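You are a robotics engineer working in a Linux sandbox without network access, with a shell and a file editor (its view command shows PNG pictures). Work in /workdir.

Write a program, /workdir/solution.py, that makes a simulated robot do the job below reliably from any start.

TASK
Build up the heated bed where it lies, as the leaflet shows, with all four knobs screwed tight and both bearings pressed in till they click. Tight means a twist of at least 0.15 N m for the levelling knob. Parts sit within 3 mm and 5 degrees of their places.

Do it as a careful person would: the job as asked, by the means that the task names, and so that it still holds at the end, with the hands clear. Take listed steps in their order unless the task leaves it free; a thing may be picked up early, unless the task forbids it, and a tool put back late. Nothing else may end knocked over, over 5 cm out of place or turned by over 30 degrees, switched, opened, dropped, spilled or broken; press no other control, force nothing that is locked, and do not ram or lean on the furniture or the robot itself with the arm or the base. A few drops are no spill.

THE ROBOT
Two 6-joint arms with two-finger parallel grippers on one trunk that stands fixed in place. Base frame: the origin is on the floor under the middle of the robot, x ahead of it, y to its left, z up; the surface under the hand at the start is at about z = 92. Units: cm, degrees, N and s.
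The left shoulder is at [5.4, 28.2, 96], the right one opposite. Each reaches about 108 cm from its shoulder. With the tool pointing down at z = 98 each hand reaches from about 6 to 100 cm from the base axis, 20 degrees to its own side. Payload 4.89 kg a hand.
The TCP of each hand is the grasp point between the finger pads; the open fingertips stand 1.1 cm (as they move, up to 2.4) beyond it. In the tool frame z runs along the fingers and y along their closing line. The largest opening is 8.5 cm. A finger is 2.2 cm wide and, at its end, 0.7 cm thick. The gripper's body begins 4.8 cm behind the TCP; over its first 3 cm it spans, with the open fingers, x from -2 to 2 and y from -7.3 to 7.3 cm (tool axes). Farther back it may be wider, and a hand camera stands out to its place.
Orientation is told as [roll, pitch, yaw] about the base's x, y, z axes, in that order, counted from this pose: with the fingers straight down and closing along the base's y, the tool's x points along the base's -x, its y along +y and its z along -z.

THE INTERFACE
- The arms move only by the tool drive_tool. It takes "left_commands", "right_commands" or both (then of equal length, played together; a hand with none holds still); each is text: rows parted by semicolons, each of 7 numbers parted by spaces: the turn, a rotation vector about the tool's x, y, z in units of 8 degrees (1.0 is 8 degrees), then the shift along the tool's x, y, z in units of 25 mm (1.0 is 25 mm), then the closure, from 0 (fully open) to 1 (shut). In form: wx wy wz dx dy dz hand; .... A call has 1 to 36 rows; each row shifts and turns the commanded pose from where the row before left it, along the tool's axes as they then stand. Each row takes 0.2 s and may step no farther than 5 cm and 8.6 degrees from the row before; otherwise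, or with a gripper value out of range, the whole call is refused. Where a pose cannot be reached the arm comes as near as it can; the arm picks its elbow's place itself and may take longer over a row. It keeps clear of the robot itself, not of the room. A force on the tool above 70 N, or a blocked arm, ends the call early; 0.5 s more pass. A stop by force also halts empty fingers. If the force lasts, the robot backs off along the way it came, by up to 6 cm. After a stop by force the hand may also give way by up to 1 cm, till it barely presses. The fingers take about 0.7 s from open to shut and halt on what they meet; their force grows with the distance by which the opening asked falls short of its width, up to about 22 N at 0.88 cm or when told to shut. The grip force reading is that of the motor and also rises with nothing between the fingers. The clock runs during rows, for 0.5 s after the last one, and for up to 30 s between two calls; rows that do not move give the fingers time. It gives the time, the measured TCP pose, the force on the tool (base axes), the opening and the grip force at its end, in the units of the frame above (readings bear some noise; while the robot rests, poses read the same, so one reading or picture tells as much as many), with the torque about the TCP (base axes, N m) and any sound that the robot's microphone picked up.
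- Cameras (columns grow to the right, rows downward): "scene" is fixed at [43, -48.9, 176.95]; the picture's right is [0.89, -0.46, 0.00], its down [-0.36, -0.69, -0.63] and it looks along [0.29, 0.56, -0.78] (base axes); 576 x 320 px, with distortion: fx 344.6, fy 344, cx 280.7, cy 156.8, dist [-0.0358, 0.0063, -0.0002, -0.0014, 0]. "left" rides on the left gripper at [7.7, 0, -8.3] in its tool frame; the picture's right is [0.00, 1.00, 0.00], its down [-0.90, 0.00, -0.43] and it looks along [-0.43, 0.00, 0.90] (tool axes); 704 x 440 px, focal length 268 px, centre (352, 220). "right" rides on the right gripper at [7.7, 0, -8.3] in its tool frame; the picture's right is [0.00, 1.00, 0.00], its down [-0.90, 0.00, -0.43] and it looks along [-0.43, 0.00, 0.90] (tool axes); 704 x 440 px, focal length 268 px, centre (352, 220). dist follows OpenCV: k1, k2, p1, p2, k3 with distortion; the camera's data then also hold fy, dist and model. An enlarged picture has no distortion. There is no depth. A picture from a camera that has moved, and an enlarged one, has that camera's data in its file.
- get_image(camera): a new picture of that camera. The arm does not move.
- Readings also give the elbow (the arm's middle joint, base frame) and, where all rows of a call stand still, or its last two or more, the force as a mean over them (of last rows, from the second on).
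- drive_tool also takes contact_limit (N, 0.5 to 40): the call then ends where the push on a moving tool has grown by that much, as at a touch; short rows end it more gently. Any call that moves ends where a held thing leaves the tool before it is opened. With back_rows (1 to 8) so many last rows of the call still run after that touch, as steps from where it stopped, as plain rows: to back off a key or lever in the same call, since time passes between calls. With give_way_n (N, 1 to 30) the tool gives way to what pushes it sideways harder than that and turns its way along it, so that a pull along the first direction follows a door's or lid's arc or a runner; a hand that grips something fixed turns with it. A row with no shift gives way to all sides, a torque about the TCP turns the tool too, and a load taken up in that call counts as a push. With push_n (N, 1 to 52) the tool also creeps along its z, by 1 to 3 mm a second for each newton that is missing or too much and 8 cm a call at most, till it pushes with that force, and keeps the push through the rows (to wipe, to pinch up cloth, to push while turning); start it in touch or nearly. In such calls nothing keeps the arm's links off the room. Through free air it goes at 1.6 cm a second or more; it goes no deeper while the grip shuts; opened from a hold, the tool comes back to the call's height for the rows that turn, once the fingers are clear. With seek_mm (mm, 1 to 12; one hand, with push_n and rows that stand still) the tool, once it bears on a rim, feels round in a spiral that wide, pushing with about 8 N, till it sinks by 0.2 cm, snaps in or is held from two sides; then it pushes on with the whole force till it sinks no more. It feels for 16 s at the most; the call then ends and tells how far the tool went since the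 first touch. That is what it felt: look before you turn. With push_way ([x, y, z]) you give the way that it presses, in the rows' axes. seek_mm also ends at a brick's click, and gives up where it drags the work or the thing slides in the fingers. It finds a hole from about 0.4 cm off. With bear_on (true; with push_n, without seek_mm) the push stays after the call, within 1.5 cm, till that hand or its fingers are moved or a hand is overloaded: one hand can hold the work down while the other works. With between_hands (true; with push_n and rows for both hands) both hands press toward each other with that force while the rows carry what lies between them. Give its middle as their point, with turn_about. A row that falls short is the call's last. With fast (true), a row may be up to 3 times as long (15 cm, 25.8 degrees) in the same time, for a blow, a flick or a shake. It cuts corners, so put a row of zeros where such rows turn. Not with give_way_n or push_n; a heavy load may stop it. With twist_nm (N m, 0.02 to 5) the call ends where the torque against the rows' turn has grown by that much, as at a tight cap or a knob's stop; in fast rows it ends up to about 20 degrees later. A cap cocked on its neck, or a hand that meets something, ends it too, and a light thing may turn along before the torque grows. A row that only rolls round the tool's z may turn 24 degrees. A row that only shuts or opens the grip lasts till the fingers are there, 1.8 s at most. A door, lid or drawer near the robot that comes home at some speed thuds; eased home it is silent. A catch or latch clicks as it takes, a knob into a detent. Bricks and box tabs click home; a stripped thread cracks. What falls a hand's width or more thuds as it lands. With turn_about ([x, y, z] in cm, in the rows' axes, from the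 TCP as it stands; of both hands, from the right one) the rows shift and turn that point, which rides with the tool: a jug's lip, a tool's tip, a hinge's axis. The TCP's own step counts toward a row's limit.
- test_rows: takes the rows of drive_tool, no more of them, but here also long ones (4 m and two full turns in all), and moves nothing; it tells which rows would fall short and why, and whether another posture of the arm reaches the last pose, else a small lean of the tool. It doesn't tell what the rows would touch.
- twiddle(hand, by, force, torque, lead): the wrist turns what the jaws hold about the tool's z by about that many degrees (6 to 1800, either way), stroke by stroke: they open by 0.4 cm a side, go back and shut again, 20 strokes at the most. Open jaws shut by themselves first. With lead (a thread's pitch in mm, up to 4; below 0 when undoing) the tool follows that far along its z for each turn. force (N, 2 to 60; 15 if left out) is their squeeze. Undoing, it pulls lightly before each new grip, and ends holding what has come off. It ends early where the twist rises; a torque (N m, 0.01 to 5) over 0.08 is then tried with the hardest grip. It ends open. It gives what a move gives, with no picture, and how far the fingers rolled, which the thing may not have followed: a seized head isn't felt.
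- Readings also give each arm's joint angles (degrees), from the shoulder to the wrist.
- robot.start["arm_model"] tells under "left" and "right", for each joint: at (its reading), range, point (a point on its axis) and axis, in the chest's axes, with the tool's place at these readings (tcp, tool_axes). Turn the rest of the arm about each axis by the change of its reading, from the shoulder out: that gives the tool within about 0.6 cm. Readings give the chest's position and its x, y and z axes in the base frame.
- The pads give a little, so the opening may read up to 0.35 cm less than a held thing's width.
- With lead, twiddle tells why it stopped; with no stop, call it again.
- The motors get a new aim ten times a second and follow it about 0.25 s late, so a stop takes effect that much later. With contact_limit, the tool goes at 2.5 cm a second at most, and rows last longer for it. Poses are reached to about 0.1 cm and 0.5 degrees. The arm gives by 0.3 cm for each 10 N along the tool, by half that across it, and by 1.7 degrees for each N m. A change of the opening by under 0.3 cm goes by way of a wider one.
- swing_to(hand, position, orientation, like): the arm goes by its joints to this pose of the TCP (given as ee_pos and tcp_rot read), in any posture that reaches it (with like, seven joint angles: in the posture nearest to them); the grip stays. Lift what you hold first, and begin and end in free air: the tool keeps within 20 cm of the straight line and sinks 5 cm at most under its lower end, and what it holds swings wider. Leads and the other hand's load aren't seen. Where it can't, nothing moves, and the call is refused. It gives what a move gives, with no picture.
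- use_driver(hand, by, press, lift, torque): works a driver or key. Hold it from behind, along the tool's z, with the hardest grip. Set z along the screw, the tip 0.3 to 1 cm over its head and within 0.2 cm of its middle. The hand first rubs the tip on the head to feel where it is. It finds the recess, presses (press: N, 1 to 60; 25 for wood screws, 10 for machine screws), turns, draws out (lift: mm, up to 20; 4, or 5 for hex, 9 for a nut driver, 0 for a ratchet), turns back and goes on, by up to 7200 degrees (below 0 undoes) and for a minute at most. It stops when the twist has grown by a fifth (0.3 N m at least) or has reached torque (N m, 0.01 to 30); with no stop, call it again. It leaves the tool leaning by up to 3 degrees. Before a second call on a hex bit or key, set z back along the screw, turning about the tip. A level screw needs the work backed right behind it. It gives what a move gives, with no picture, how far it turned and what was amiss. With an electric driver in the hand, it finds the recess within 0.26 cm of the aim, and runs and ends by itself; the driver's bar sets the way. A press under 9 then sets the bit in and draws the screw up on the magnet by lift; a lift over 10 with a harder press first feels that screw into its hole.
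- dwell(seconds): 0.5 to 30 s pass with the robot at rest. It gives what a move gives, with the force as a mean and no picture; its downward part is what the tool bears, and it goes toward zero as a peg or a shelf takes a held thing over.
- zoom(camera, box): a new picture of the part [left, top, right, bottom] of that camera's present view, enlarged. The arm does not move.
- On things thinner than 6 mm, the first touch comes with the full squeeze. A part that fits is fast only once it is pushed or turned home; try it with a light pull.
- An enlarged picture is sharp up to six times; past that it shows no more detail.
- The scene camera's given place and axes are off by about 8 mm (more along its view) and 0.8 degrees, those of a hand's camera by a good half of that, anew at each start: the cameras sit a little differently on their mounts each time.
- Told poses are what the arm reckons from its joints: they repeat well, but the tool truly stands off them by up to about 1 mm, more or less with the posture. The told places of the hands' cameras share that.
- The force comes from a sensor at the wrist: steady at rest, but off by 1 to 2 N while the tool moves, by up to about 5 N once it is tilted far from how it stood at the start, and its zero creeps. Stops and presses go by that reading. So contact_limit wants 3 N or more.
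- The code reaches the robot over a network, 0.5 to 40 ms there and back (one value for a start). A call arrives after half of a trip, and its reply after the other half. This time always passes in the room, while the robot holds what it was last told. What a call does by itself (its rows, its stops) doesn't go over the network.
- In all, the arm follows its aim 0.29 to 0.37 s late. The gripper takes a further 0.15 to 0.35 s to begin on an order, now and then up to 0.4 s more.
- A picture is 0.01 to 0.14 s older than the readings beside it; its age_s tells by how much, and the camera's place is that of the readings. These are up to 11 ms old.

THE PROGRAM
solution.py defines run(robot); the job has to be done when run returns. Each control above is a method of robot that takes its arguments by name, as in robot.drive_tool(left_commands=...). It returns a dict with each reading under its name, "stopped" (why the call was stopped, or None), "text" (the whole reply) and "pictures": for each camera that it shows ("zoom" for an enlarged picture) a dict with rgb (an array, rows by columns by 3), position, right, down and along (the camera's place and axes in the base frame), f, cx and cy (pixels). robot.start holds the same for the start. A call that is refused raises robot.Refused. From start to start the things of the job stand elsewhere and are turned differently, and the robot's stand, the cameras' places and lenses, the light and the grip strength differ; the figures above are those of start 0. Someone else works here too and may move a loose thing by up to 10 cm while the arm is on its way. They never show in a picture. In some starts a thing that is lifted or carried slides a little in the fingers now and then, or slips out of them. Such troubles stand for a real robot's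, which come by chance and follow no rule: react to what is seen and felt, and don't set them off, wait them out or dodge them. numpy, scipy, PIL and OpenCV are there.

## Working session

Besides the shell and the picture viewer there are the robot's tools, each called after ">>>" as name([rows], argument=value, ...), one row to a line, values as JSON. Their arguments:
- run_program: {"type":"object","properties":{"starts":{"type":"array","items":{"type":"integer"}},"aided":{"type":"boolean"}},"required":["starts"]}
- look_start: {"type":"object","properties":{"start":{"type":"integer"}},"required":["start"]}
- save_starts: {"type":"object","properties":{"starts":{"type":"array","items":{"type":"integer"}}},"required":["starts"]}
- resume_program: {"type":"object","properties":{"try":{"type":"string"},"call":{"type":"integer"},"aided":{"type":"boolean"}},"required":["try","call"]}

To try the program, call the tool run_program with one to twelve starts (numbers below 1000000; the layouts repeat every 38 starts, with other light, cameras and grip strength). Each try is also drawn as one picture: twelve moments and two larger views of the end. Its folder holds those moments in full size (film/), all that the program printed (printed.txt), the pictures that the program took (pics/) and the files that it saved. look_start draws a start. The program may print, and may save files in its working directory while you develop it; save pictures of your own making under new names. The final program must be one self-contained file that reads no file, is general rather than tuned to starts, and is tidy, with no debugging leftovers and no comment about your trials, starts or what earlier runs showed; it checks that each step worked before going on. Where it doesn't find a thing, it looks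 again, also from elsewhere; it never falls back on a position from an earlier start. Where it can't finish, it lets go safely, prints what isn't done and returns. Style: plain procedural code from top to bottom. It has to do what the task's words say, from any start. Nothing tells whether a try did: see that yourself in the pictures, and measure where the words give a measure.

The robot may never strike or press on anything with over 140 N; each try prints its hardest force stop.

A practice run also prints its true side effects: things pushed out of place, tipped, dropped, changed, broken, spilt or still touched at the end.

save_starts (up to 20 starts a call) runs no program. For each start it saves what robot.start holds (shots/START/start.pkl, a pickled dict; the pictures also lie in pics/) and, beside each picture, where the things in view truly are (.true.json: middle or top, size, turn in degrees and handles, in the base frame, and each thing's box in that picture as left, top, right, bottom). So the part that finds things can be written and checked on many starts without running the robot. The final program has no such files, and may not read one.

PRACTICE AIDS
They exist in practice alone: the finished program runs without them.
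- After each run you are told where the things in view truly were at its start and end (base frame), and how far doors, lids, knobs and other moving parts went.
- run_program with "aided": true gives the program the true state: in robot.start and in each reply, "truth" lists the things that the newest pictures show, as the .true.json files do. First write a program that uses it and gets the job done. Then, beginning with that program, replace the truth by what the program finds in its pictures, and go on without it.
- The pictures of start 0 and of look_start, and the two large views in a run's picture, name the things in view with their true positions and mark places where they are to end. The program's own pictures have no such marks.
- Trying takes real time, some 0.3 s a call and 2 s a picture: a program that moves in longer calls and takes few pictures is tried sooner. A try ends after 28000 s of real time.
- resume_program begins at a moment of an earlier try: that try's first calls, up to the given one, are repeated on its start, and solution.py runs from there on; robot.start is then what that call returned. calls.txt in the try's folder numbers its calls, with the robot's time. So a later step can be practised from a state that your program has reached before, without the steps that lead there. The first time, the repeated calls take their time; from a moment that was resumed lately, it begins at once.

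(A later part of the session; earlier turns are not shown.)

>>> run_program(starts=[125,49,87,163,54,41,58,61,65,69,72,75], aided=true)

```text
start 125: the program ran to its end; ended at 1033 s after 659 calls; force stops 0; side effects: none; picture: runs/020_start125/film.png
truly, at the start (base frame, cm): cable bracket middle [57.9, -1.7, 93.7], turned -115.0 degrees; short spacer middle [80.6, 0.3, 93.6], turned -54.0 degrees; long spacer middle [60.4, -27.5, 93.8], turned -95.0 degrees; long spacer middle [50.7, -3.8, 92.9], turned 4.0 degrees; long spacer middle [59.2, 12.8, 93.8], turned 31.0 degrees; carriage plate middle [72.3, 19.0, 93.9], turned -86.0 degrees; levelling knob middle [77.5, -13.9, 93.6], turned 36.0 degrees; levelling knob middle [55.1, -30.8, 93.6], turned -4.0 degrees; levelling knob middle [76.1, -21.2, 93.6], turned -84.0 degrees; levelling knob middle [55.2, -13.1, 93.6], turned -46.0 degrees; linear bearing middle [67.2, 31.0, 93.6], turned -90.0 degrees; linear bearing middle [74.2, 31.0, 93.6], turned -90.0 degrees; heated bed middle [69.3, 0.0, 94.5], turned -90.0 degrees; bed kit board middle [69.3, 0.0, 92.6], turned -90.0 degrees
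truly, at the end (base frame, cm): cable bracket middle [75.9, 5.5, 94.0], turned -90.0 degrees; short spacer middle [74.8, 5.5, 94.3], turned -49.0 degrees; long spacer middle [74.8, -5.5, 94.1], turned 163.0 degrees; long spacer middle [63.8, -5.5, 94.1], turned 13.0 degrees; long spacer middle [63.7, 5.5, 94.1], turned 27.0 degrees; carriage plate middle [69.3, 0.0, 96.0], turned -89.0 degrees; levelling knob middle [63.8, -5.6, 96.5], turned -2.0 degrees; levelling knob middle [63.8, 5.4, 96.5], turned -21.0 degrees; levelling knob middle [74.8, 5.5, 96.5], turned -106.0 degrees; levelling knob middle [74.8, -5.5, 96.5], turned -70.0 degrees; linear bearing middle [72.4, 0.0, 96.1], turned -90.0 degrees; linear bearing middle [66.2, -0.1, 96.1], turned -90.0 degrees
drop cable br [ 6. -8.  4.]
Setback: the cable bracket is not in the fingers.
Setback: the cable bracket is not in the fingers.
drop long spa [-9.  8.  4.]
Setback: the long spacer is not in the fingers.
Setback: the carriage plate is not in the fingers.
While letting go: stopped in row 1 (left hand): the held thing left the tool; the commanded pose is now the measured one.
Setback: the levelling knob is not in the fingers.
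drop linear b [5. 6. 5.]
Setback: the linear bearing is not in the fingers.
drag True
Setback: the linear bearing is not in the fingers.
While letting go: stopped in row 3 (right hand): the held thing left the tool; the commanded pose is now the measured one.
Setback: the linear bearing is not in the fingers.
While letting go: stopped in row 1 (right hand): the held thing left the tool; the commanded pose is now the measured one.
Setback: the linear bearing is not in the fingers.
Setback: the linear bearing is not in the fingers.
The bed is built up: four knobs tight, both bearings clicked in.
sim 1032 real 1713 calls 659

start 49: the program ran to its end; ended at 797 s after 465 calls; force stops 0; side effects: none; picture: runs/020_start49/film.png
truly, at the start (base frame, cm): cable bracket middle [57.9, -1.7, 93.7], turned -115.0 degrees; short spacer middle [80.6, 0.3, 93.6], turned -54.0 degrees; long spacer middle [60.4, -27.5, 93.8], turned -95.0 degrees; long spacer middle [50.7, -3.8, 92.9], turned 4.0 degrees; long spacer middle [59.2, 12.8, 93.8], turned 32.0 degrees; carriage plate middle [72.3, 19.0, 93.9], turned -86.0 degrees; levelling knob middle [77.5, -13.9, 93.6], turned 36.0 degrees; levelling knob middle [55.1, -30.8, 93.6], turned -4.0 degrees; levelling knob middle [76.1, -21.2, 93.6], turned -84.0 degrees; levelling knob middle [55.2, -13.1, 93.6], turned -46.0 degrees; linear bearing middle [67.2, 31.0, 93.6], turned -90.0 degrees; linear bearing middle [74.2, 31.0, 93.6], turned -90.0 degrees; heated bed middle [69.3, 0.0, 94.5], turned -90.0 degrees; bed kit board middle [69.3, 0.0, 92.6], turned -90.0 degrees
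truly, at the end (base frame, cm): cable bracket middle [76.0, 5.5, 94.0], turned -90.0 degrees; short spacer middle [74.9, 5.6, 94.3], turned -53.0 degrees; long spacer middle [74.8, -5.6, 94.1], turned -90.0 degrees; long spacer middle [63.8, 5.6, 94.1], turned 4.0 degrees; long spacer middle [63.7, -5.4, 94.1], turned 16.0 degrees; carriage plate middle [69.4, 0.1, 96.0], turned -90.0 degrees; levelling knob middle [63.8, -5.4, 96.5], turned 26.0 degrees; levelling knob middle [63.8, 5.6, 96.5], turned -8.0 degrees; levelling knob middle [74.8, 5.5, 96.5], turned -106.0 degrees; levelling knob middle [74.8, -5.5, 96.5], turned -72.0 degrees; linear bearing middle [72.5, 0.1, 96.1], turned -90.0 degrees; linear bearing middle [66.3, 0.1, 96.1], turned -91.0 degrees
drop cable br [ -0. -11.   4.]
Setback: the cable bracket is not in the fingers.
drop levellin [ -9. -11.   5.]
Setback: the levelling knob is not in the fingers.
drop linear b [10. -2.  4.]
Setback: the linear bearing is not in the fingers.
drop linear b [ 2. -6.  4.]
Setback: the linear bearing is not in the fingers.
drag True
Setback: the linear bearing is not in the fingers.
While letting go: stopped in row 4 (left hand): the held thing left the tool; the commanded pose is now the measured one.
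The bed is built up: four knobs tight, both bearings clicked in.
sim 797 real 1324 calls 465

start 87: the program ran to its end; ended at 689 s after 414 calls; force stops 0; side effects: none; picture: runs/020_start87/film.png
truly, at the start (base frame, cm): cable bracket middle [57.9, -1.7, 93.7], turned -115.0 degrees; short spacer middle [80.6, 0.3, 93.6], turned -54.0 degrees; long spacer middle [60.4, -27.5, 93.8], turned -95.0 degrees; long spacer middle [50.7, -3.8, 92.9], turned 4.0 degrees; long spacer middle [59.2, 12.8, 93.8], turned 31.0 degrees; carriage plate middle [72.3, 19.0, 93.9], turned -86.0 degrees; levelling knob middle [77.5, -13.9, 93.6], turned 36.0 degrees; levelling knob middle [55.1, -30.8, 93.6], turned -4.0 degrees; levelling knob middle [76.1, -21.2, 93.6], turned -84.0 degrees; levelling knob middle [55.2, -13.1, 93.6], turned -46.0 degrees; linear bearing middle [67.2, 31.0, 93.6], turned -90.0 degrees; linear bearing middle [74.2, 31.0, 93.6], turned -90.0 degrees; heated bed middle [69.3, 0.0, 94.5], turned -90.0 degrees; bed kit board middle [69.3, 0.0, 92.6], turned -90.0 degrees
truly, at the end (base frame, cm): cable bracket middle [75.8, 5.4, 94.0], turned -90.0 degrees; short spacer middle [74.7, 5.4, 94.3], turned -25.0 degrees; long spacer middle [74.7, -5.6, 94.1], turned -84.0 degrees; long spacer middle [63.7, 5.4, 94.1], turned 8.0 degrees; long spacer middle [63.8, -5.6, 94.1], turned 16.0 degrees; carriage plate middle [69.3, -0.1, 96.0], turned -90.0 degrees; levelling knob middle [63.7, -5.6, 96.5], turned 8.0 degrees; levelling knob middle [63.7, 5.4, 96.5], turned 8.0 degrees; levelling knob middle [74.7, 5.5, 96.5], turned -105.0 degrees; levelling knob middle [74.7, -5.5, 96.5], turned -79.0 degrees;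 linear bearing middle [72.4, -0.1, 96.1], turned -90.0 degrees; linear bearing middle [66.2, -0.1, 96.1], turned -90.0 degrees
drop cable br [1. 4. 4.]
Setback: the cable bracket is not in the fingers.
drop levellin [ 12. -11.   4.]
Setback: the levelling knob is not in the fingers.
drop levellin [ -7. -10.   5.]
Setback: the levelling knob is not in the fingers.
drop linear b [10. -3.  5.]
Setback: the linear bearing is not in the fingers.
The bed is built up: four knobs tight, both bearings clicked in.
sim 689 real 1209 calls 414

start 163: the program ran to its end; ended at 2452 s after 2149 calls; force stops 0; side effects: none; picture: runs/020_start163/film.png
truly, at the start (base frame, cm): cable bracket middle [57.9, -1.7, 93.7], turned -115.0 degrees; short spacer middle [80.6, 0.3, 93.6], turned -54.0 degrees; long spacer middle [60.4, -27.5, 93.8], turned -95.0 degrees; long spacer middle [50.7, -3.8, 92.9], turned 4.0 degrees; long spacer middle [59.2, 12.8, 93.8], turned 32.0 degrees; carriage plate middle [72.3, 19.0, 93.9], turned -86.0 degrees; levelling knob middle [77.5, -13.9, 93.6], turned 36.0 degrees; levelling knob middle [55.1, -30.8, 93.6], turned -4.0 degrees; levelling knob middle [76.1, -21.2, 93.6], turned -84.0 degrees; levelling knob middle [55.2, -13.1, 93.6], turned -46.0 degrees; linear bearing middle [67.2, 31.0, 93.6], turned -90.0 degrees; linear bearing middle [74.2, 31.0, 93.6], turned -90.0 degrees; heated bed middle [69.3, 0.0, 94.5], turned -90.0 degrees; bed kit board middle [69.3, 0.0, 92.6], turned -90.0 degrees
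truly, at the end (base frame, cm): cable bracket middle [76.0, 5.4, 94.0], turned -90.0 degrees; short spacer middle [74.7, 5.4, 94.3], turned -90.0 degrees; long spacer middle [74.7, -5.6, 94.1], turned -75.0 degrees; long spacer middle [63.7, 5.5, 94.1], turned 12.0 degrees; long spacer middle [63.7, -5.6, 94.1], turned 16.0 degrees; carriage plate middle [69.3, 0.0, 96.0], turned -90.0 degrees; levelling knob middle [63.7, -5.5, 96.5], turned 7.0 degrees; levelling knob middle [63.8, 5.5, 96.5], turned -10.0 degrees; levelling knob middle [74.8, 5.4, 96.5], turned -111.0 degrees; levelling knob middle [74.7, -5.6, 96.5], turned -71.0 degrees; linear bearing middle [72.4, 0.0, 96.1], turned -90.0 degrees; linear bearing middle [64.3, -9.3, 95.1], turned -19.0 degrees
Setback: the short spacer is not in the fingers.
drop long spa [3. 8. 4.]
Setback: the long spacer is not in the fingers.
drop linear b [ 8. 10.  5.]
Setback: the linear bearing is not in the fingers.
drop linear b [-6. -6.  5.]
Setback: the linear bearing is not in the fingers.
While letting go: stopped in row 4 (left hand): the held thing left the tool; the commanded pose is now the measured one.
Setback: no loose linear bearing was found.
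Setback: no loose linear bearing was found.
Setback: no loose linear bearing was found.
Setback: no loose linear bearing was found.
Setback: no loose linear bearing was found.
Setback: no loose linear bearing was found.
Setback: no loose linear bearing was found.
Stopped: no loose linear bearing was found. Not fitted: linear bearing.
sim 2452 real 4712 calls 2149

start 54: the program ran to its end; ended at 749 s after 475 calls; force stops 0; side effects: none; picture: runs/020_start54/film.png
truly, at the start (base frame, cm): cable bracket middle [61.3, 24.7, 92.8], turned 132.0 degrees; short spacer middle [73.3, -20.5, 93.6], turned 19.0 degrees; long spacer middle [77.7, -34.8, 93.8], turned -107.0 degrees; long spacer middle [60.4, 16.4, 92.9], turned 133.0 degrees; long spacer middle [63.5, -37.6, 92.9], turned 114.0 degrees; carriage plate middle [75.7, 19.8, 93.9], turned -80.0 degrees; levelling knob middle [70.2, -31.1, 93.6], turned 154.0 degrees; levelling knob middle [67.4, -12.0, 93.6], turned 39.0 degrees; levelling knob middle [82.1, -17.2, 93.6], turned 93.0 degrees; levelling knob middle [102.9, -27.5, 92.7], turned -90.0 degrees; linear bearing middle [77.2, 31.0, 93.6], turned -90.0 degrees; linear bearing middle [84.2, 31.0, 93.6], turned -90.0 degrees
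truly, at the end (base frame, cm): cable bracket middle [86.0, 5.6, 94.0], turned -90.0 degrees; short spacer middle [84.8, 5.6, 94.3], turned 52.0 degrees; long spacer middle [73.7, -5.5, 94.1], turned -84.0 degrees; long spacer middle [73.7, 5.6, 94.1], turned 132.0 degrees; long spacer middle [84.8, -5.5, 94.1], turned 139.0 degrees; carriage plate middle [79.3, 0.1, 96.0], turned -90.0 degrees; levelling knob middle [84.8, -5.4, 96.5], turned 129.0 degrees; levelling knob middle [73.8, -5.4, 96.5], turned 6.0 degrees; levelling knob middle [73.8, 5.6, 96.5], turned 60.0 degrees; levelling knob middle [84.8, 5.6, 96.5], turned -146.0 degrees; linear bearing middle [76.2, 0.1, 96.1], turned -90.0 degrees; linear bearing middle [82.4, 0.1, 96.1], turned -90.0 degrees
drop levellin [-10.   1.   4.]
Setback: the levelling knob is not in the fingers.
drop linear b [-10.  -6.   4.]
Setback: the linear bearing is not in the fingers.
drop linear b [-7.  9.  4.]
Setback: the linear bearing is not in the fingers.
The bed is built up: four knobs tight, both bearings clicked in.
sim 749 real 1490 calls 475

start 41: the program ran to its end; ended at 638 s after 377 calls; force stops 0; side effects: none; picture: runs/020_start41/film.png
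truly, at the start (base frame, cm): cable bracket middle [58.3, 8.3, 92.8], turned 179.0 degrees; short spacer middle [74.7, -11.2, 93.6], turned -34.0 degrees; long spacer middle [87.7, -23.2, 93.8], turned -71.0 degrees; long spacer middle [70.3, -5.3, 93.8], turned 103.0 degrees; long spacer middle [57.9, -12.7, 92.9], turned 125.0 degrees; carriage plate middle [59.7, 30.1, 93.9], turned -133.0 degrees; levelling knob middle [68.5, -19.8, 93.6], turned -67.0 degrees; levelling knob middle [81.1, -3.4, 93.6], turned -58.0 degrees; levelling knob middle [62.8, -9.0, 93.6], turned 7.0 degrees; levelling knob middle [75.0, -20.5, 93.6], turned -40.0 degrees; linear bearing middle [72.2, 41.0, 93.6], turned -90.0 degrees; linear bearing middle [79.2, 41.0, 93.6], turned -90.0 degrees; heated bed middle [74.3, 10.0, 94.5], turned -90.0 degrees; bed kit board middle [74.3, 10.0, 92.6], turned -90.0 degrees
truly, at the end (base frame, cm): cable bracket middle [81.1, 15.5, 94.0], turned -91.0 degrees; short spacer middle [79.9, 15.5, 94.3], turned -15.0 degrees; long spacer middle [68.8, 15.6, 94.1], turned -48.0 degrees; long spacer middle [79.7, 4.5, 94.1], turned 120.0 degrees; long spacer middle [68.8, 4.6, 94.1], turned 153.0 degrees; carriage plate middle [74.4, 10.1, 96.0], turned -90.0 degrees; levelling knob middle [68.9, 15.6, 96.5], turned -82.0 degrees; levelling knob middle [68.8, 4.6, 96.5], turned -90.0 degrees; levelling knob middle [79.9, 15.5, 96.5], turned -5.0 degrees; levelling knob middle [79.8, 4.5, 96.5], turned -71.0 degrees; linear bearing middle [77.5, 10.0, 96.1], turned -90.0 degrees; linear bearing middle [71.3, 10.1, 96.1], turned -90.0 degrees
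drop cable br [-8.  1.  4.]
Setback: the cable bracket is not in the fingers.
drop long spa [12.  3.  4.]
Setback: the long spacer is not in the fingers.
drop linear b [-5.  8.  4.]
Setback: the linear bearing is not in the fingers.
The bed is built up: four knobs tight, both bearings clicked in.
sim 638 real 1115 calls 377

start 58: the program ran to its end; ended at 1449 s after 776 calls; force stops 0; side effects: none; picture: runs/020_start58/film.png
truly, at the start (base frame, cm): cable bracket middle [62.1, 14.6, 93.7], turned 57.0 degrees; short spacer middle [76.1, -5.5, 93.6], turned 20.0 degrees; long spacer middle [87.3, -17.3, 93.8], turned -110.0 degrees; long spacer middle [94.9, -25.2, 92.9], turned -177.0 degrees; long spacer middle [61.4, -9.8, 93.8], turned 101.0 degrees; carriage plate middle [77.3, 24.0, 93.9], turned -86.0 degrees; levelling knob middle [60.1, 0.1, 93.6], turned 40.0 degrees; levelling knob middle [77.2, -15.8, 93.6], turned 6.0 degrees; levelling knob middle [59.1, 6.3, 93.3], turned -73.0 degrees; levelling knob middle [56.6, -7.4, 92.7], turned 156.0 degrees; linear bearing middle [72.2, 36.0, 93.6], turned -90.0 degrees; linear bearing middle [79.2, 36.0, 93.6], turned -90.0 degrees; heated bed middle [74.3, 5.0, 94.5], turned -90.0 degrees; bed kit board middle [74.3, 5.0, 92.6], turned -90.0 degrees
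truly, at the end (base frame, cm): cable bracket middle [80.9, 10.4, 94.0], turned -91.0 degrees; short spacer middle [79.7, 10.4, 94.3], turned 47.0 degrees; long spacer middle [68.7, -0.5, 94.1], turned -90.0 degrees; long spacer middle [79.7, -0.5, 94.1], turned -167.0 degrees; long spacer middle [68.8, 10.5, 94.1], turned 109.0 degrees; carriage plate middle [74.2, 5.0, 96.0], turned -90.0 degrees; levelling knob middle [79.8, 10.4, 96.5], turned 35.0 degrees; levelling knob middle [68.8, 10.5, 96.5], turned 160.0 degrees; levelling knob middle [68.7, -0.5, 96.5], turned -141.0 degrees; levelling knob middle [79.7, -0.6, 96.5], turned 112.0 degrees; linear bearing middle [77.3, 5.0, 96.1], turned -90.0 degrees; linear bearing middle [71.1, 5.0, 96.1], turned -91.0 degrees
drop levellin [-0. 12.  5.]
Setback: the levelling knob is not in the fingers.
drop levellin [ 4. -1.  5.]
Setback: the levelling knob is not in the fingers.
drag True
drag True
drag True
drag True
drag True
Setback: the levelling knob would not lie well.
drag True
drag True
drag True
drag True
drag True
Setback: the levelling knob would not lie well.
drag True
drag True
drag True
drag True
drag True
Setback: the levelling knob would not lie well.
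drag True
drag True
drag True
drag True
drag True
Setback: the levelling knob would not lie well.
drop linear b [-7. -3.  5.]
Setback: the linear bearing is not in the fingers.
drop linear b [10.  2.  4.]
Setback: the linear bearing is not in the fingers.
The bed is built up: four knobs tight, both bearings clicked in.
sim 1449 real 2078 calls 776

start 61: the program ran to its end; ended at 714 s after 420 calls; force stops 0; side effects: none; picture: runs/020_start61/film.png
truly, at the start (base frame, cm): cable bracket middle [53.5, 21.3, 93.4], turned 63.0 degrees; short spacer middle [81.4, -8.7, 93.6], turned 7.0 degrees; long spacer middle [86.1, -23.2, 92.9], turned -41.0 degrees; long spacer middle [75.9, -28.7, 93.8], turned -90.0 degrees; long spacer middle [53.4, -28.2, 92.8], turned 99.0 degrees; carriage plate middle [69.6, 24.3, 93.9], turned -74.0 degrees; levelling knob middle [57.6, 16.3, 93.6], turned -172.0 degrees; levelling knob middle [53.8, -8.2, 92.9], turned 162.0 degrees; levelling knob middle [74.1, -17.3, 93.6], turned -100.0 degrees; levelling knob middle [80.3, -25.3, 93.6], turned -141.0 degrees; linear bearing middle [67.2, 36.0, 93.6], turned -90.0 degrees; linear bearing middle [74.2, 36.0, 93.6], turned -90.0 degrees; heated bed middle [69.3, 5.0, 94.5], turned -90.0 degrees; bed kit board middle [69.3, 5.0, 92.6], turned -90.0 degrees
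truly, at the end (base frame, cm): cable bracket middle [76.0, 10.5, 94.0], turned -90.0 degrees; short spacer middle [74.8, 10.5, 94.3], turned -7.0 degrees; long spacer middle [63.9, 10.5, 94.1], turned -13.0 degrees; long spacer middle [63.9, -0.5, 94.1], turned -57.0 degrees; long spacer middle [74.8, -0.4, 94.1], turned 150.0 degrees; carriage plate middle [69.4, 5.0, 96.0], turned -90.0 degrees; levelling knob middle [63.8, -0.5, 96.5], turned 130.0 degrees; levelling knob middle [74.8, -0.5, 96.5], turned 149.0 degrees; levelling knob middle [63.9, 10.5, 96.5], turned -121.0 degrees; levelling knob middle [74.9, 10.5, 96.5], turned -156.0 degrees; linear bearing middle [72.5, 5.0, 96.1], turned -91.0 degrees; linear bearing middle [66.3, 5.0, 96.1], turned -90.0 degrees
drop levellin [-9. 10.  5.]
Setback: the levelling knob is not in the fingers.
drop linear b [13. -4.  4.]
Setback: the linear bearing is not in the fingers.
drop linear b [10. -5.  5.]
Setback: the linear bearing is not in the fingers.
The bed is built up: four knobs tight, both bearings clicked in.
sim 714 real 1271 calls 420

start 65: the program ran to its end; ended at 2660 s after 2309 calls; force stops 0; side effects: none; picture: runs/020_start65/film.png
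truly, at the start (base frame, cm): cable bracket middle [75.2, -12.9, 93.7], turned 15.0 degrees; short spacer middle [77.3, -37.4, 92.7], turned 18.0 degrees; long spacer middle [69.1, -36.6, 92.8], turned 174.0 degrees; long spacer middle [79.6, -14.4, 93.8], turned -34.0 degrees; long spacer middle [66.0, -24.0, 93.8], turned -75.0 degrees; carriage plate middle [77.3, 19.0, 93.9], turned -86.0 degrees; levelling knob middle [62.6, -11.9, 93.6], turned 119.0 degrees; levelling knob middle [77.2, -28.7, 93.6], turned -167.0 degrees; levelling knob middle [60.2, 1.0, 93.6], turned 25.0 degrees; levelling knob middle [82.5, -34.7, 93.6], turned 88.0 degrees; linear bearing middle [72.2, 31.0, 93.6], turned -90.0 degrees; linear bearing middle [79.2, 31.0, 93.6], turned -90.0 degrees
truly, at the end (base frame, cm): cable bracket middle [80.9, 5.5, 94.0], turned -90.0 degrees; long spacer middle [68.7, 5.5, 94.1], turned 138.0 degrees; long spacer middle [68.7, -5.5, 94.1], turned -76.0 degrees; long spacer middle [79.7, -5.5, 94.1], turned -69.0 degrees; carriage plate middle [74.2, 0.0, 96.0], turned -90.0 degrees; levelling knob middle [79.7, -5.5, 96.5], turned 95.0 degrees; levelling knob middle [68.7, 5.5, 96.5], turned -170.0 degrees; levelling knob middle [68.7, -5.5, 96.5], turned -22.0 degrees; levelling knob middle [79.7, 5.5, 96.5], turned 68.0 degrees; linear bearing middle [53.7, -0.4, 92.8], turned -30.0 degrees; linear bearing middle [77.3, 0.0, 96.1], turned -90.0 degrees
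drop cable br [-1.  6.  4.]
Setback: the cable bracket is not in the fingers.
drop long spa [ 8. -5.  4.]
Setback: the long spacer is not in the fingers.
drop levellin [ 9. -4.  5.]
Setback: the levelling knob is not in the fingers.
drop linear b [ 0. -3.  5.]
Setback: the linear bearing is not in the fingers.
Setback: no loose linear bearing was found.
Setback: the linear bearing is not in the fingers.
While letting go: stopped in row 3 (right hand): the held thing left the tool; the commanded pose is now the measured one.
Setback: no loose linear bearing was found.
Setback: no loose linear bearing was found.
Setback: no loose linear bearing was found.
Setback: no loose linear bearing was found.
Setback: no loose linear bearing was found.
Setback: no loose linear bearing was found.
Stopped: no loose linear bearing was found. Not fitted: linear bearing.
sim 2660 real 4861 calls 2309

start 69: the program ran to its end; ended at 755 s after 457 calls; force stops 0; side effects: none; picture: runs/020_start69/film.png
truly, at the start (base frame, cm): cable bracket middle [61.2, -1.5, 92.8], turned -153.0 degrees; short spacer middle [82.8, -38.8, 92.7], turned 170.0 degrees; long spacer middle [91.8, -16.5, 93.8], turned -139.0 degrees; long spacer middle [59.8, 13.1, 92.9], turned 100.0 degrees; long spacer middle [62.8, -7.9, 92.9], turned -65.0 degrees; carriage plate middle [65.9, 25.9, 93.9], turned 11.0 degrees; levelling knob middle [78.6, -11.4, 93.6], turned 21.0 degrees; levelling knob middle [68.7, -39.9, 92.7], turned 79.0 degrees; levelling knob middle [87.7, -35.9, 93.1], turned -14.0 degrees; levelling knob middle [86.4, -22.5, 93.6], turned 101.0 degrees; linear bearing middle [77.2, 31.0, 93.6], turned -90.0 degrees; linear bearing middle [84.2,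 31.0, 93.6], turned -90.0 degrees
truly, at the end (base frame, cm): cable bracket middle [85.9, 5.6, 94.0], turned -90.0 degrees; short spacer middle [84.7, 5.6, 94.3], turned -178.0 degrees; long spacer middle [84.7, -5.4, 94.1], turned -140.0 degrees; long spacer middle [73.7, 5.5, 94.1], turned 104.0 degrees; long spacer middle [73.9, -5.5, 94.1], turned -62.0 degrees; carriage plate middle [79.3, 0.0, 96.0], turned 91.0 degrees; levelling knob middle [73.8, -5.5, 96.5], turned -5.0 degrees; levelling knob middle [84.7, 5.6, 96.5], turned 93.0 degrees; levelling knob middle [84.8, -5.4, 96.5], turned 58.0 degrees; levelling knob middle [73.7, 5.5, 96.5], turned 79.0 degrees; linear bearing middle [82.4, 0.0, 96.1], turned -89.0 degrees; linear bearing middle [76.2, 0.0, 96.1], turned -90.0 degrees
drop long spa [-9. -5.  4.]
Setback: the long spacer is not in the fingers.
drop carriage [-5.  3.  5.]
Setback: the carriage plate is not in the fingers.
drop linear b [ 2. -0.  5.]
Setback: the linear bearing is not in the fingers.
drop linear b [-4. -4.  5.]
Setback: the linear bearing is not in the fingers.
The bed is built up: four knobs tight, both bearings clicked in.
sim 755 real 1320 calls 457

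start 72: the program ran to its end; ended at 938 s after 563 calls; force stops 0; side effects: none; picture: runs/020_start72/film.png
truly, at the start (base frame, cm): cable bracket middle [89.3, 44.3, 92.8], turned -112.0 degrees; short spacer middle [67.0, -20.5, 93.6], turned -35.0 degrees; long spacer middle [86.4, -8.2, 93.8], turned -102.0 degrees; long spacer middle [85.9, -32.2, 92.8], turned -1.0 degrees; long spacer middle [66.0, 5.1, 93.8], turned -113.0 degrees; carriage plate middle [82.3, 24.0, 93.9], turned -86.0 degrees; levelling knob middle [77.6, -13.5, 93.6], turned -99.0 degrees; levelling knob middle [69.9, -26.4, 93.6], turned -30.0 degrees; levelling knob middle [86.2, -20.0, 93.6], turned -107.0 degrees; levelling knob middle [61.7, -8.2, 92.7], turned 154.0 degrees; linear bearing middle [77.2, 36.0, 93.6], turned -90.0 degrees; linear bearing middle [84.2, 36.0, 93.6], turned -90.0 degrees; heated bed middle [79.3, 5.0, 94.5], turned -90.0 degrees; bed kit board middle [79.3, 5.0, 92.6], turned -90.0 degrees
truly, at the end (base frame, cm): cable bracket middle [85.9, 10.4, 94.0], turned -89.0 degrees; short spacer middle [84.8, 10.4, 94.3], turned 10.0 degrees; long spacer middle [73.8, -0.6, 94.1], turned -95.0 degrees; long spacer middle [73.8, 10.4, 94.1], turned -113.0 degrees; carriage plate middle [79.3, 4.9, 96.0], turned -90.0 degrees; levelling knob middle [73.8, -0.6, 96.5], turned -127.0 degrees; levelling knob middle [84.8, -0.6, 96.5], turned -27.0 degrees; levelling knob middle [84.8, 10.4, 96.5], turned 144.0 degrees; levelling knob middle [73.8, 10.4, 96.5], turned 132.0 degrees; linear bearing middle [81.3, 10.7, 93.9], turned -92.0 degrees; linear bearing middle [84.2, 36.0, 93.7], turned -90.0 degrees
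Setback: the levelling knob does not look seated.
drop levellin [-10.  -4.   5.]
Setback: the levelling knob is not in the fingers.
drop linear b [2. 6. 5.]
Setback: the linear bearing is not in the fingers.
Setback: the linear bearing is not in the fingers.
Setback: the linear bearing is not in the fingers.
Setback: the linear bearing is not in the fingers.
While letting go: stopped in row 4 (left hand): the held thing left the tool; the commanded pose is now the measured one.
Setback: the linear bearing is not in the fingers.
While letting go: stopped in row 4 (left hand): the held thing left the tool; the commanded pose is now the measured one.
Setback: the linear bearing is not in the fingers.
Setback: the linear bearing is not in the fingers.
While letting go: stopped in row 4 (left hand): the held thing left the tool; the commanded pose is now the measured one.
Setback: the linear bearing is not in the fingers.
While letting go: stopped in row 3 (left hand): the held thing left the tool; the commanded pose is now the measured one.
Stopped: the linear bearing is not in the fingers. Not fitted: linear bearing, linear bearing.
sim 938 real 1611 calls 563

start 75: the program ran to its end; ended at 896 s after 576 calls; force stops 0; side effects: none; picture: runs/020_start75/film.png
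truly, at the start (base frame, cm): cable bracket middle [61.8, 14.6, 92.8], turned -44.0 degrees; short spacer middle [91.1, -13.6, 93.6], turned 20.0 degrees; long spacer middle [79.6, -22.8, 93.8], turned 112.0 degrees; long spacer middle [62.7, -13.4, 92.9], turned -173.0 degrees; long spacer middle [60.7, -17.1, 92.9], turned -111.0 degrees; carriage plate middle [82.3, 19.0, 93.9], turned -86.0 degrees; levelling knob middle [63.7, -27.5, 92.9], turned 137.0 degrees; levelling knob middle [85.0, -30.5, 93.6], turned 5.0 degrees; levelling knob middle [67.2, -35.9, 93.2], turned -68.0 degrees; levelling knob middle [94.5, -33.5, 93.2], turned -95.0 degrees; linear bearing middle [77.2, 31.0, 93.6], turned -90.0 degrees; linear bearing middle [84.2, 31.0, 93.6], turned -90.0 degrees; heated bed middle [79.3, 0.0, 94.5], turned -90.0 degrees; bed kit board middle [79.3, 0.0, 92.6], turned -90.0 degrees
truly, at the end (base frame, cm): cable bracket middle [85.9, 5.5, 94.0], turned -89.0 degrees; short spacer middle [84.7, 5.5, 94.3], turned 8.0 degrees; long spacer middle [73.6, 5.5, 94.1], turned 143.0 degrees; long spacer middle [73.7, -5.5, 94.1], turned -179.0 degrees; long spacer middle [84.7, -5.4, 94.1], turned -100.0 degrees; carriage plate middle [79.2, 0.0, 96.0], turned -90.0 degrees; levelling knob middle [73.7, 5.5, 96.5], turned 128.0 degrees; levelling knob middle [73.7, -5.5, 96.5], turned -22.0 degrees; levelling knob middle [84.7, 5.5, 96.5], turned 87.0 degrees; levelling knob middle [84.7, -5.5, 96.5], turned -118.0 degrees; linear bearing middle [76.1, 0.0, 96.1], turned -90.0 degrees; linear bearing middle [82.3, 0.0, 96.1], turned -90.0 degrees
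drop carriage [-6. -1.  5.]
Setback: the carriage plate is not in the fingers.
drop levellin [ 3. -6.  5.]
Setback: the levelling knob is not in the fingers.
drop levellin [-4. 10.  4.]
Setback: the levelling knob is not in the fingers.
drop linear b [ 1. 11.  5.]
Setback: the linear bearing is not in the fingers.
drop linear b [-6. -5.  4.]
Setback: the linear bearing is not in the fingers.
The bed is built up: four knobs tight, both bearings clicked in.
sim 896 real 1537 calls 576
```

```bash
cd /workdir; for r in 72 125 49; do echo == $r; grep -n "INJECTED drop linear" runs/020_start$r/log.txt | head -1 | cut -d: -f1 | { read n; tail -n +$n runs/020_start$r/log.txt | grep -v "identify\|survey\| bed heated" | cut -c1-170 | head -48; }; done
```

```text
== 72
   680 c396 INJECTED drop linear bearing bed xy [2.38 5.82 4.56]
   680 c396 trouble the linear bearing is not in the fingers
   690 c401    examine linear b 0.89 true [ 0.03 -0.05  0.03] 124 at [80.13 10.95 93.93] lean 0.01
   690 c401 plan linear bearing aside left 13.65 tilt 5 5
   698 c403    over linear b 0.87 true [ 0.02 -0.04  0.03] 124 d [-0.    0.01  0.  ] [ 0.   -0.   -0.25]
   705 c408    took linear bearing left w 1.40 off [ 0.02  0.08 -0.08]
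   706 c409    stop: stopped in row 4 (left hand): the held thing left the tool; the commanded pose is now the measured one
   707 c410 trouble the linear bearing is not in the fingers
   716 c415    examine linear b 0.86 true [ 0.07 -0.    0.06] 124 at [80.27 10.9  93.96] lean 0.00
   716 c415 plan linear bearing aside left 9.74 tilt 0 0
   724 c417    over linear b 0.90 true [0.05 0.02 0.06] 124 d [-0.02  0.02 -0.  ] [ 0.   -0.   -0.25]
   730 c422    stop: stopped in row 1 (left hand): the held thing left the tool; the commanded pose is now the measured one
   730 c422    took linear bearing left w 0.00 off [ 0.05 -0.01 -0.64]
   730 c422 trouble the linear bearing is not in the fingers
   767 c455    examine linear b 0.84 true [ 0.03 -0.02 -0.06] 11 at [84.23 35.98 93.64] lean 2.19
   776 c459    examine linear b 0.85 true [ 0.01 -0.03  0.05] 101 at [80.61 10.87 93.95] lean 0.37
   785 c463    examine linear b 0.88 true [ 0.04 -0.03  0.02] 101 at [80.64 10.87 93.92] lean 0.32
   785 c463 plan linear bearing aside left 10.95 tilt 0 0
   793 c465    over linear b 0.87 true [ 0.02 -0.04  0.03] 101 d [-0.02 -0.   -0.  ] [ 0.   -0.   -0.12]
   800 c470    took linear bearing left w 0.00 off [ 0.03 -0.03 -0.5 ]
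   800 c470 trouble the linear bearing is not in the fingers
   801 c471    stop: stopped in row 4 (left hand): the held thing left the tool; the commanded pose is now the measured one
   808 c476    examine linear b 0.85 true [0.09 0.04 0.03] 101 at [80.69 10.84 93.93] lean 0.16
   808 c476 plan linear bearing aside left 10.95 tilt 0 0
   816 c478    over linear b 0.86 true [0.05 0.03 0.03] 101 d [-0.03 -0.   -0.  ] [ 0.   -0.   -0.15]
   821 c481    took linear bearing left w 0.00 off [-0.02  0.09 -0.52]
   821 c481 trouble the linear bearing is not in the fingers
   822 c482    stop: stopped in row 4 (left hand): the held thing left the tool; the commanded pose is now the measured one
   830 c487    examine linear b 0.88 true [ 0.07 -0.01  0.03] 101 at [80.77 10.79 93.93] lean 0.36
   830 c487 plan linear bearing aside left 11.30 tilt 5 5
   838 c489    over linear b 0.87 true [0.06 0.01 0.04] 101 d [-0.01  0.02 -0.  ] [ 0.  -0.  -0.1]
   842 c492    stop: stopped in row 1 (left hand): the held thing left the tool; the commanded pose is now the measured one
   842 c492    took linear bearing left w 0.00 off [-0.06  0.09 -0.64]
   842 c492 trouble the linear bearing is not in the fingers
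   881 c532    examine linear b 0.75 true [-0.2  -0.19  0.35] 11 at [84.   35.81 94.05] lean 5.23
   890 c536    examine linear b 0.88 true [ 0.07 -0.05  0.03] 101 at [80.97 10.75 93.93] lean 0.04
   898 c540    examine linear b 0.87 true [ 0.06 -0.05  0.04] 101 at [80.96 10.75 93.94] lean 0.20
   898 c540 plan linear bearing aside left 11.28 tilt 5 5
   904 c542    over linear b 0.87 true [ 0.04 -0.06  0.04] 101 d [-0.02 -0.01  0.  ] [ 0.   -0.   -0.45]
   911 c547    took linear bearing left w 0.00 off [-0.11  0.07 -0.55]
   911 c547 trouble the linear bearing is not in the fingers
   912 c548    stop: stopped in row 4 (left hand): the held thing left the tool; the commanded pose is now the measured one
   919 c553    examine linear b 0.86 true [0.07 0.02 0.05] 101 at [81.17 10.72 93.95] lean 0.27
   919 c553 plan linear bearing aside left 10.60 tilt 0 0
   926 c555    over linear b 0.89 true [0.02 0.   0.06] 101 d [-0.05 -0.02 -0.  ] [ 0.   -0.   -0.42]
   932 c560    took linear bearing left w 0.00 off [-0.06  0.12 -0.6 ]
   932 c560 trouble the linear bearing is not in the fingers
   933 c561    stop: stopped in row 3 (left hand): the held thing left the tool; the commanded pose is now the measured one
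== 125
   713 c424 INJECTED drop linear bearing bed xy [4.93 5.84 4.57]
   713 c424 trouble the linear bearing is not in the fingers
   722 c429    examine linear b 0.83 true [-0.    0.06  0.08] 56 at [71.5   5.96 93.98] lean 0.06
   727 c431    examine linear b 0.82 true [0.03 0.05 0.04] 56 at [71.53  5.95 93.94] lean 0.18
   727 c431 drag {'cost': np.float64(0.7553569079952306), 'hand': 'left', 'pose': (array([71.92,  7.6 , 97.07]), array([[-0.87,  0.5 ,  0.  ],
       [ 0.5 ,  0.87,  0.  ],
       [ 0.  ,  0.  , -1.  ]])), 'way': array([0.09, 1.  , 0.  ])}
   742 c437    bears [-0.08  0.04 -0.08] [0.0, -0.6, 2.5]
   746 c438    dragged [ 0.46  4.96 -0.14] [0.0, -0.6, -0.4]
   754 c443    examine linear b 0.88 true [-0.   -0.03  0.02] 56 at [71.8   7.47 93.92] lean 0.27
   754 c443 plan linear bearing aside right 14.01 tilt 0 0
   765 c446    over linear b 0.77 true [-0.04 -0.08  0.02] 56 d [-0.04 -0.05 -0.  ] [-0.    0.   -0.45]
   771 c451    took linear bearing right w 0.00 off [-0.09  0.   -0.65]
   771 c451 trouble the linear bearing is not in the fingers
   772 c452    stop: stopped in row 3 (right hand): the held thing left the tool; the commanded pose is now the measured one
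   785 c458    examine linear b 0.89 true [0.07 0.08 0.03] 56 at [71.77  7.48 93.93] lean 0.01
   785 c458 plan linear bearing aside right 13.47 tilt -5 -5
   796 c461    over linear b 0.82 true [ 0.06 -0.01  0.03] 56 d [-0.01 -0.09 -0.  ] [-0.    0.   -0.54]
   802 c466    took linear bearing right w 1.47 off [ 0.08 -0.    0.07]
   807 c468 trouble the linear bearing is not in the fingers
   807 c469    stop: stopped in row 1 (right hand): the held thing left the tool; the commanded pose is now the measured one
   859 c526    examine linear b 0.89 true [ 0.05 -0.01 -0.06] 56 at [48.75 -0.01 92.74] lean 1.57
   867 c530    examine linear b 0.87 true [ 0.03  0.01 -0.04] 56 at [48.73  0.01 92.76] lean 0.90
   867 c530 plan linear bearing direct left 0.13 tilt 0 0
   871 c532    over linear b 0.94 true [ 0.06  0.01 -0.05] 56 d [ 0.02 -0.01 -0.  ] [-0.    0.    0.15]
   877 c536    took linear bearing left w 4.53 off [-0.02 -0.01  0.02]
   882 c539    held linear b 0.84 true [0.07 0.08 0.06] 56 SHIFT [ 0.05 -0.08 -0.02] d [-0.02 -0.   -0.08] [-0.03  0.01  0.09]
   882 c540    bed carriage 0.91 true [ 0.02 -0.04  0.05] 0 d [ 0.03 -0.1   0.  ] [-0.    0.    0.15]
   885 c544    HEARD snap
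   888 c544    pressed 0.09 snap [-0.9, 0.8, 5.8]
   892 c547    seated linear b 0.91 true [-0.01  0.01  0.05] 56 d [ 0.01 -0.01  0.1 ] [ 0.26  0.02 -0.13]
   892 c547 DONE linear bearing
   927 c592    examine linear b 0.85 true [-0.02  0.   -0.07] 11 at [74.18 31.   93.63] lean 0.96
   935 c596    examine linear b 0.80 true [-0.12  0.13  0.07] 11 at [74.08 31.13 93.77] lean 2.32
   935 c596 plan linear bearing direct left 0.06 tilt 0 0
   939 c598    over linear b 0.72 true [-0.09  0.03  0.1 ] 11 d [ 0.04 -0.07 -0.  ] [-0.    0.    0.06]
   945 c603    took linear bearing left w 4.49 off [ 0.06 -0.    0.04]
   950 c605    stop: stopped in row 13 (left hand): the held thing left the tool; the commanded pose is now the measured one
   951 c606 trouble the linear bearing is not in the fingers
   960 c611    examine linear b 0.35 true [  5.04 -10.67   1.01] 11 at [82.34  8.03 94.71] lean 0.23
   974 c624    examine linear b 0.85 true [-0.05 -0.02 -0.05] 11 at [77.25 18.68 93.65] lean 0.73
   982 c628    examine linear b 0.88 true [-0.01 -0.05 -0.1 ] 11 at [77.29 18.65 93.6 ] lean 0.67
   982 c628 plan linear bearing direct left 0.07 tilt 0 0
   986 c630    over linear b 0.88 true [-0.   -0.02 -0.05] 11 d [ 0.01  0.02 -0.  ] [ 0.   -0.   -0.23]
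   990 c633    took linear bearing left w 4.53 off [ 0.03  0.01 -0.06]
   992 c634    stop: stopped in row 5 (left hand): the held thing left the tool; the commanded pose is now the measured one
   994 c635 trouble the linear bearing is not in the fingers
  1003 c640    examine linear b 0.83 true [-0.    0.06  0.03] 11 at [77.2  18.06 93.73] lean 1.19
== 49
   521 c322 INJECTED drop linear bearing bed xy [10.19 -2.1   4.38]
   521 c322 trouble the linear bearing is not in the fingers
   531 c327    examine linear b 0.18 true [-6.66  1.64  2.07] 118 at [77.54 -0.96 95.57] lean 3.34
   560 c354    examine linear b 0.85 true [0.01 0.01 0.04] 118 at [84.21 -2.59 93.54] lean 0.97
   569 c358    examine linear b 0.86 true [-0.02  0.02  0.08] 118 at [84.18 -2.58 93.58] lean 0.60
   569 c358 plan linear bearing direct right 1.71 tilt 10 10
   580 c361    over linear b 0.88 true [-0.09  0.04  0.15] 118 d [-0.07  0.02 -0.  ] [0.   0.   0.03]
   587 c366    took linear bearing right w 4.49 off [-0.02 -0.04 -0.06]
   591 c369    held linear b 0.93 true [-0.01 -0.02  0.07] 118 SHIFT [-0.03  0.02  0.13] d [-0.03  0.    0.06] [ 0.01 -0.26 -0.02]
   591 c370    bed carriage 0.86 true [-0.01 -0.03  0.05] 0 d [0.   0.01 0.  ] [-0.   -0.   -0.25]
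   592 c372    HEARD snap
   595 c372    pressed 0.13 snap [-3.7, -0.6, 5.9]
   599 c375    seated linear b 0.84 true [-0.07 -0.04  0.04] 119 d [0.01 0.02 0.09] [-0.2   0.07  0.7 ]
   599 c375 DONE linear bearing
   610 c380    examine linear b 0.86 true [-0.05  0.01 -0.04] 11 at [74.15 31.01 93.56] lean 0.93
   610 c380 plan linear bearing direct left 0.06 tilt 0 0
   614 c382    over linear b 0.88 true [-0.06 -0.01  0.05] 11 d [-0.01 -0.01 -0.  ] [0.   0.   0.05]
   621 c387    took linear bearing left w 4.49 off [-0.02 -0.01  0.02]
   630 c391 INJECTED drop linear bearing bed xy [ 2.05 -6.28  4.43]
   630 c391 trouble the linear bearing is not in the fingers
   644 c397    examine linear b 0.88 true [-0.06 -0.03  0.03] 176 at [70.14 -5.43 94.03] lean 0.71
   644 c397 drag {'cost': np.float64(0.7165439546770014), 'hand': 'left', 'pose': (array([70.56, -7.07, 97.17]), array([[-0.87,  0.5 ,  0.  ],
       [ 0.5 ,  0.87,  0.  ],
       [ 0.  ,  0.  , -1.  ]])), 'way': array([ 0.09, -1.  ,  0.  ])}
   666 c402    bears [-0.06  0.   -0.12] [-1.3, 0.1, 3.7]
   670 c403    dragged [ 0.41 -4.9  -0.38] [-0.7, -0.4, -0.4]
   684 c409    examine linear b 0.87 true [-0.01  0.07  0.04] 170 at [69.99 -6.73 93.94] lean 1.85
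   688 c411    examine linear b 0.83 true [-0.02  0.06  0.06] 170 at [69.98 -6.74 93.96] lean 1.93
   688 c411 plan linear bearing aside left 4.67 tilt 0 0
   700 c414    over linear b 0.78 true [-0.03  0.01  0.06] 170 d [-0.01 -0.04 -0.  ] [ 0.    0.   -0.16]
   706 c419    took linear bearing left w 0.00 off [ 0.01  0.03 -0.63]
   706 c419 trouble the linear bearing is not in the fingers
   708 c420    stop: stopped in row 4 (left hand): the held thing left the tool; the commanded pose is now the measured one
   720 c426    examine linear b 0.87 true [-0.03  0.05  0.05] 169 at [69.97 -6.75 93.95] lean 1.38
   720 c426 plan linear bearing aside left 4.67 tilt 0 0
   732 c429    over linear b 0.81 true [-0.01  0.01  0.05] 169 d [ 0.02 -0.04 -0.  ] [ 0.    0.   -0.19]
   738 c434    took linear bearing left w 1.43 off [-0.    0.09  0.01]
   746 c438    set down [0.03 0.06 0.07] [-0.6, -0.1, 1.1]
   757 c444    examine linear b 0.66 true [ 0.   -0.03 -0.08] 178 at [48.7   0.07 92.72] lean 0.84
   761 c446    examine linear b 0.70 true [ 0.02 -0.03 -0.09] 178 at [48.72  0.07 92.71] lean 0.50
   761 c446 plan linear bearing direct right 0.14 tilt 0 0
   772 c449    over linear b 0.94 true [ 0.02  0.04 -0.05] 178 d [-0.    0.08 -0.  ] [ 0.   -0.    0.12]
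   778 c453    took linear bearing right w 4.51 off [ 0.   -0.02 -0.01]
   782 c456    held linear b 0.86 true [ 0.01 -0.06  0.06] 178 SHIFT [0.05 0.06 0.03] d [ 0.03  0.   -0.04] [-0.02 -0.05  0.05]
   782 c457    bed carriage 0.64 true [-0.07  0.02  0.05] 0 d [0.04 0.04 0.  ] [-0.  -0.   0.2]
   786 c461    HEARD snap
   789 c461    pressed 0.04 snap [-0.8, 0.0, 6.1]
   793 c464    seated linear b 0.86 true [-0.04  0.02  0.03] 178 d [0.   0.03 0.08] [-0.05  0.04 -0.22]
```

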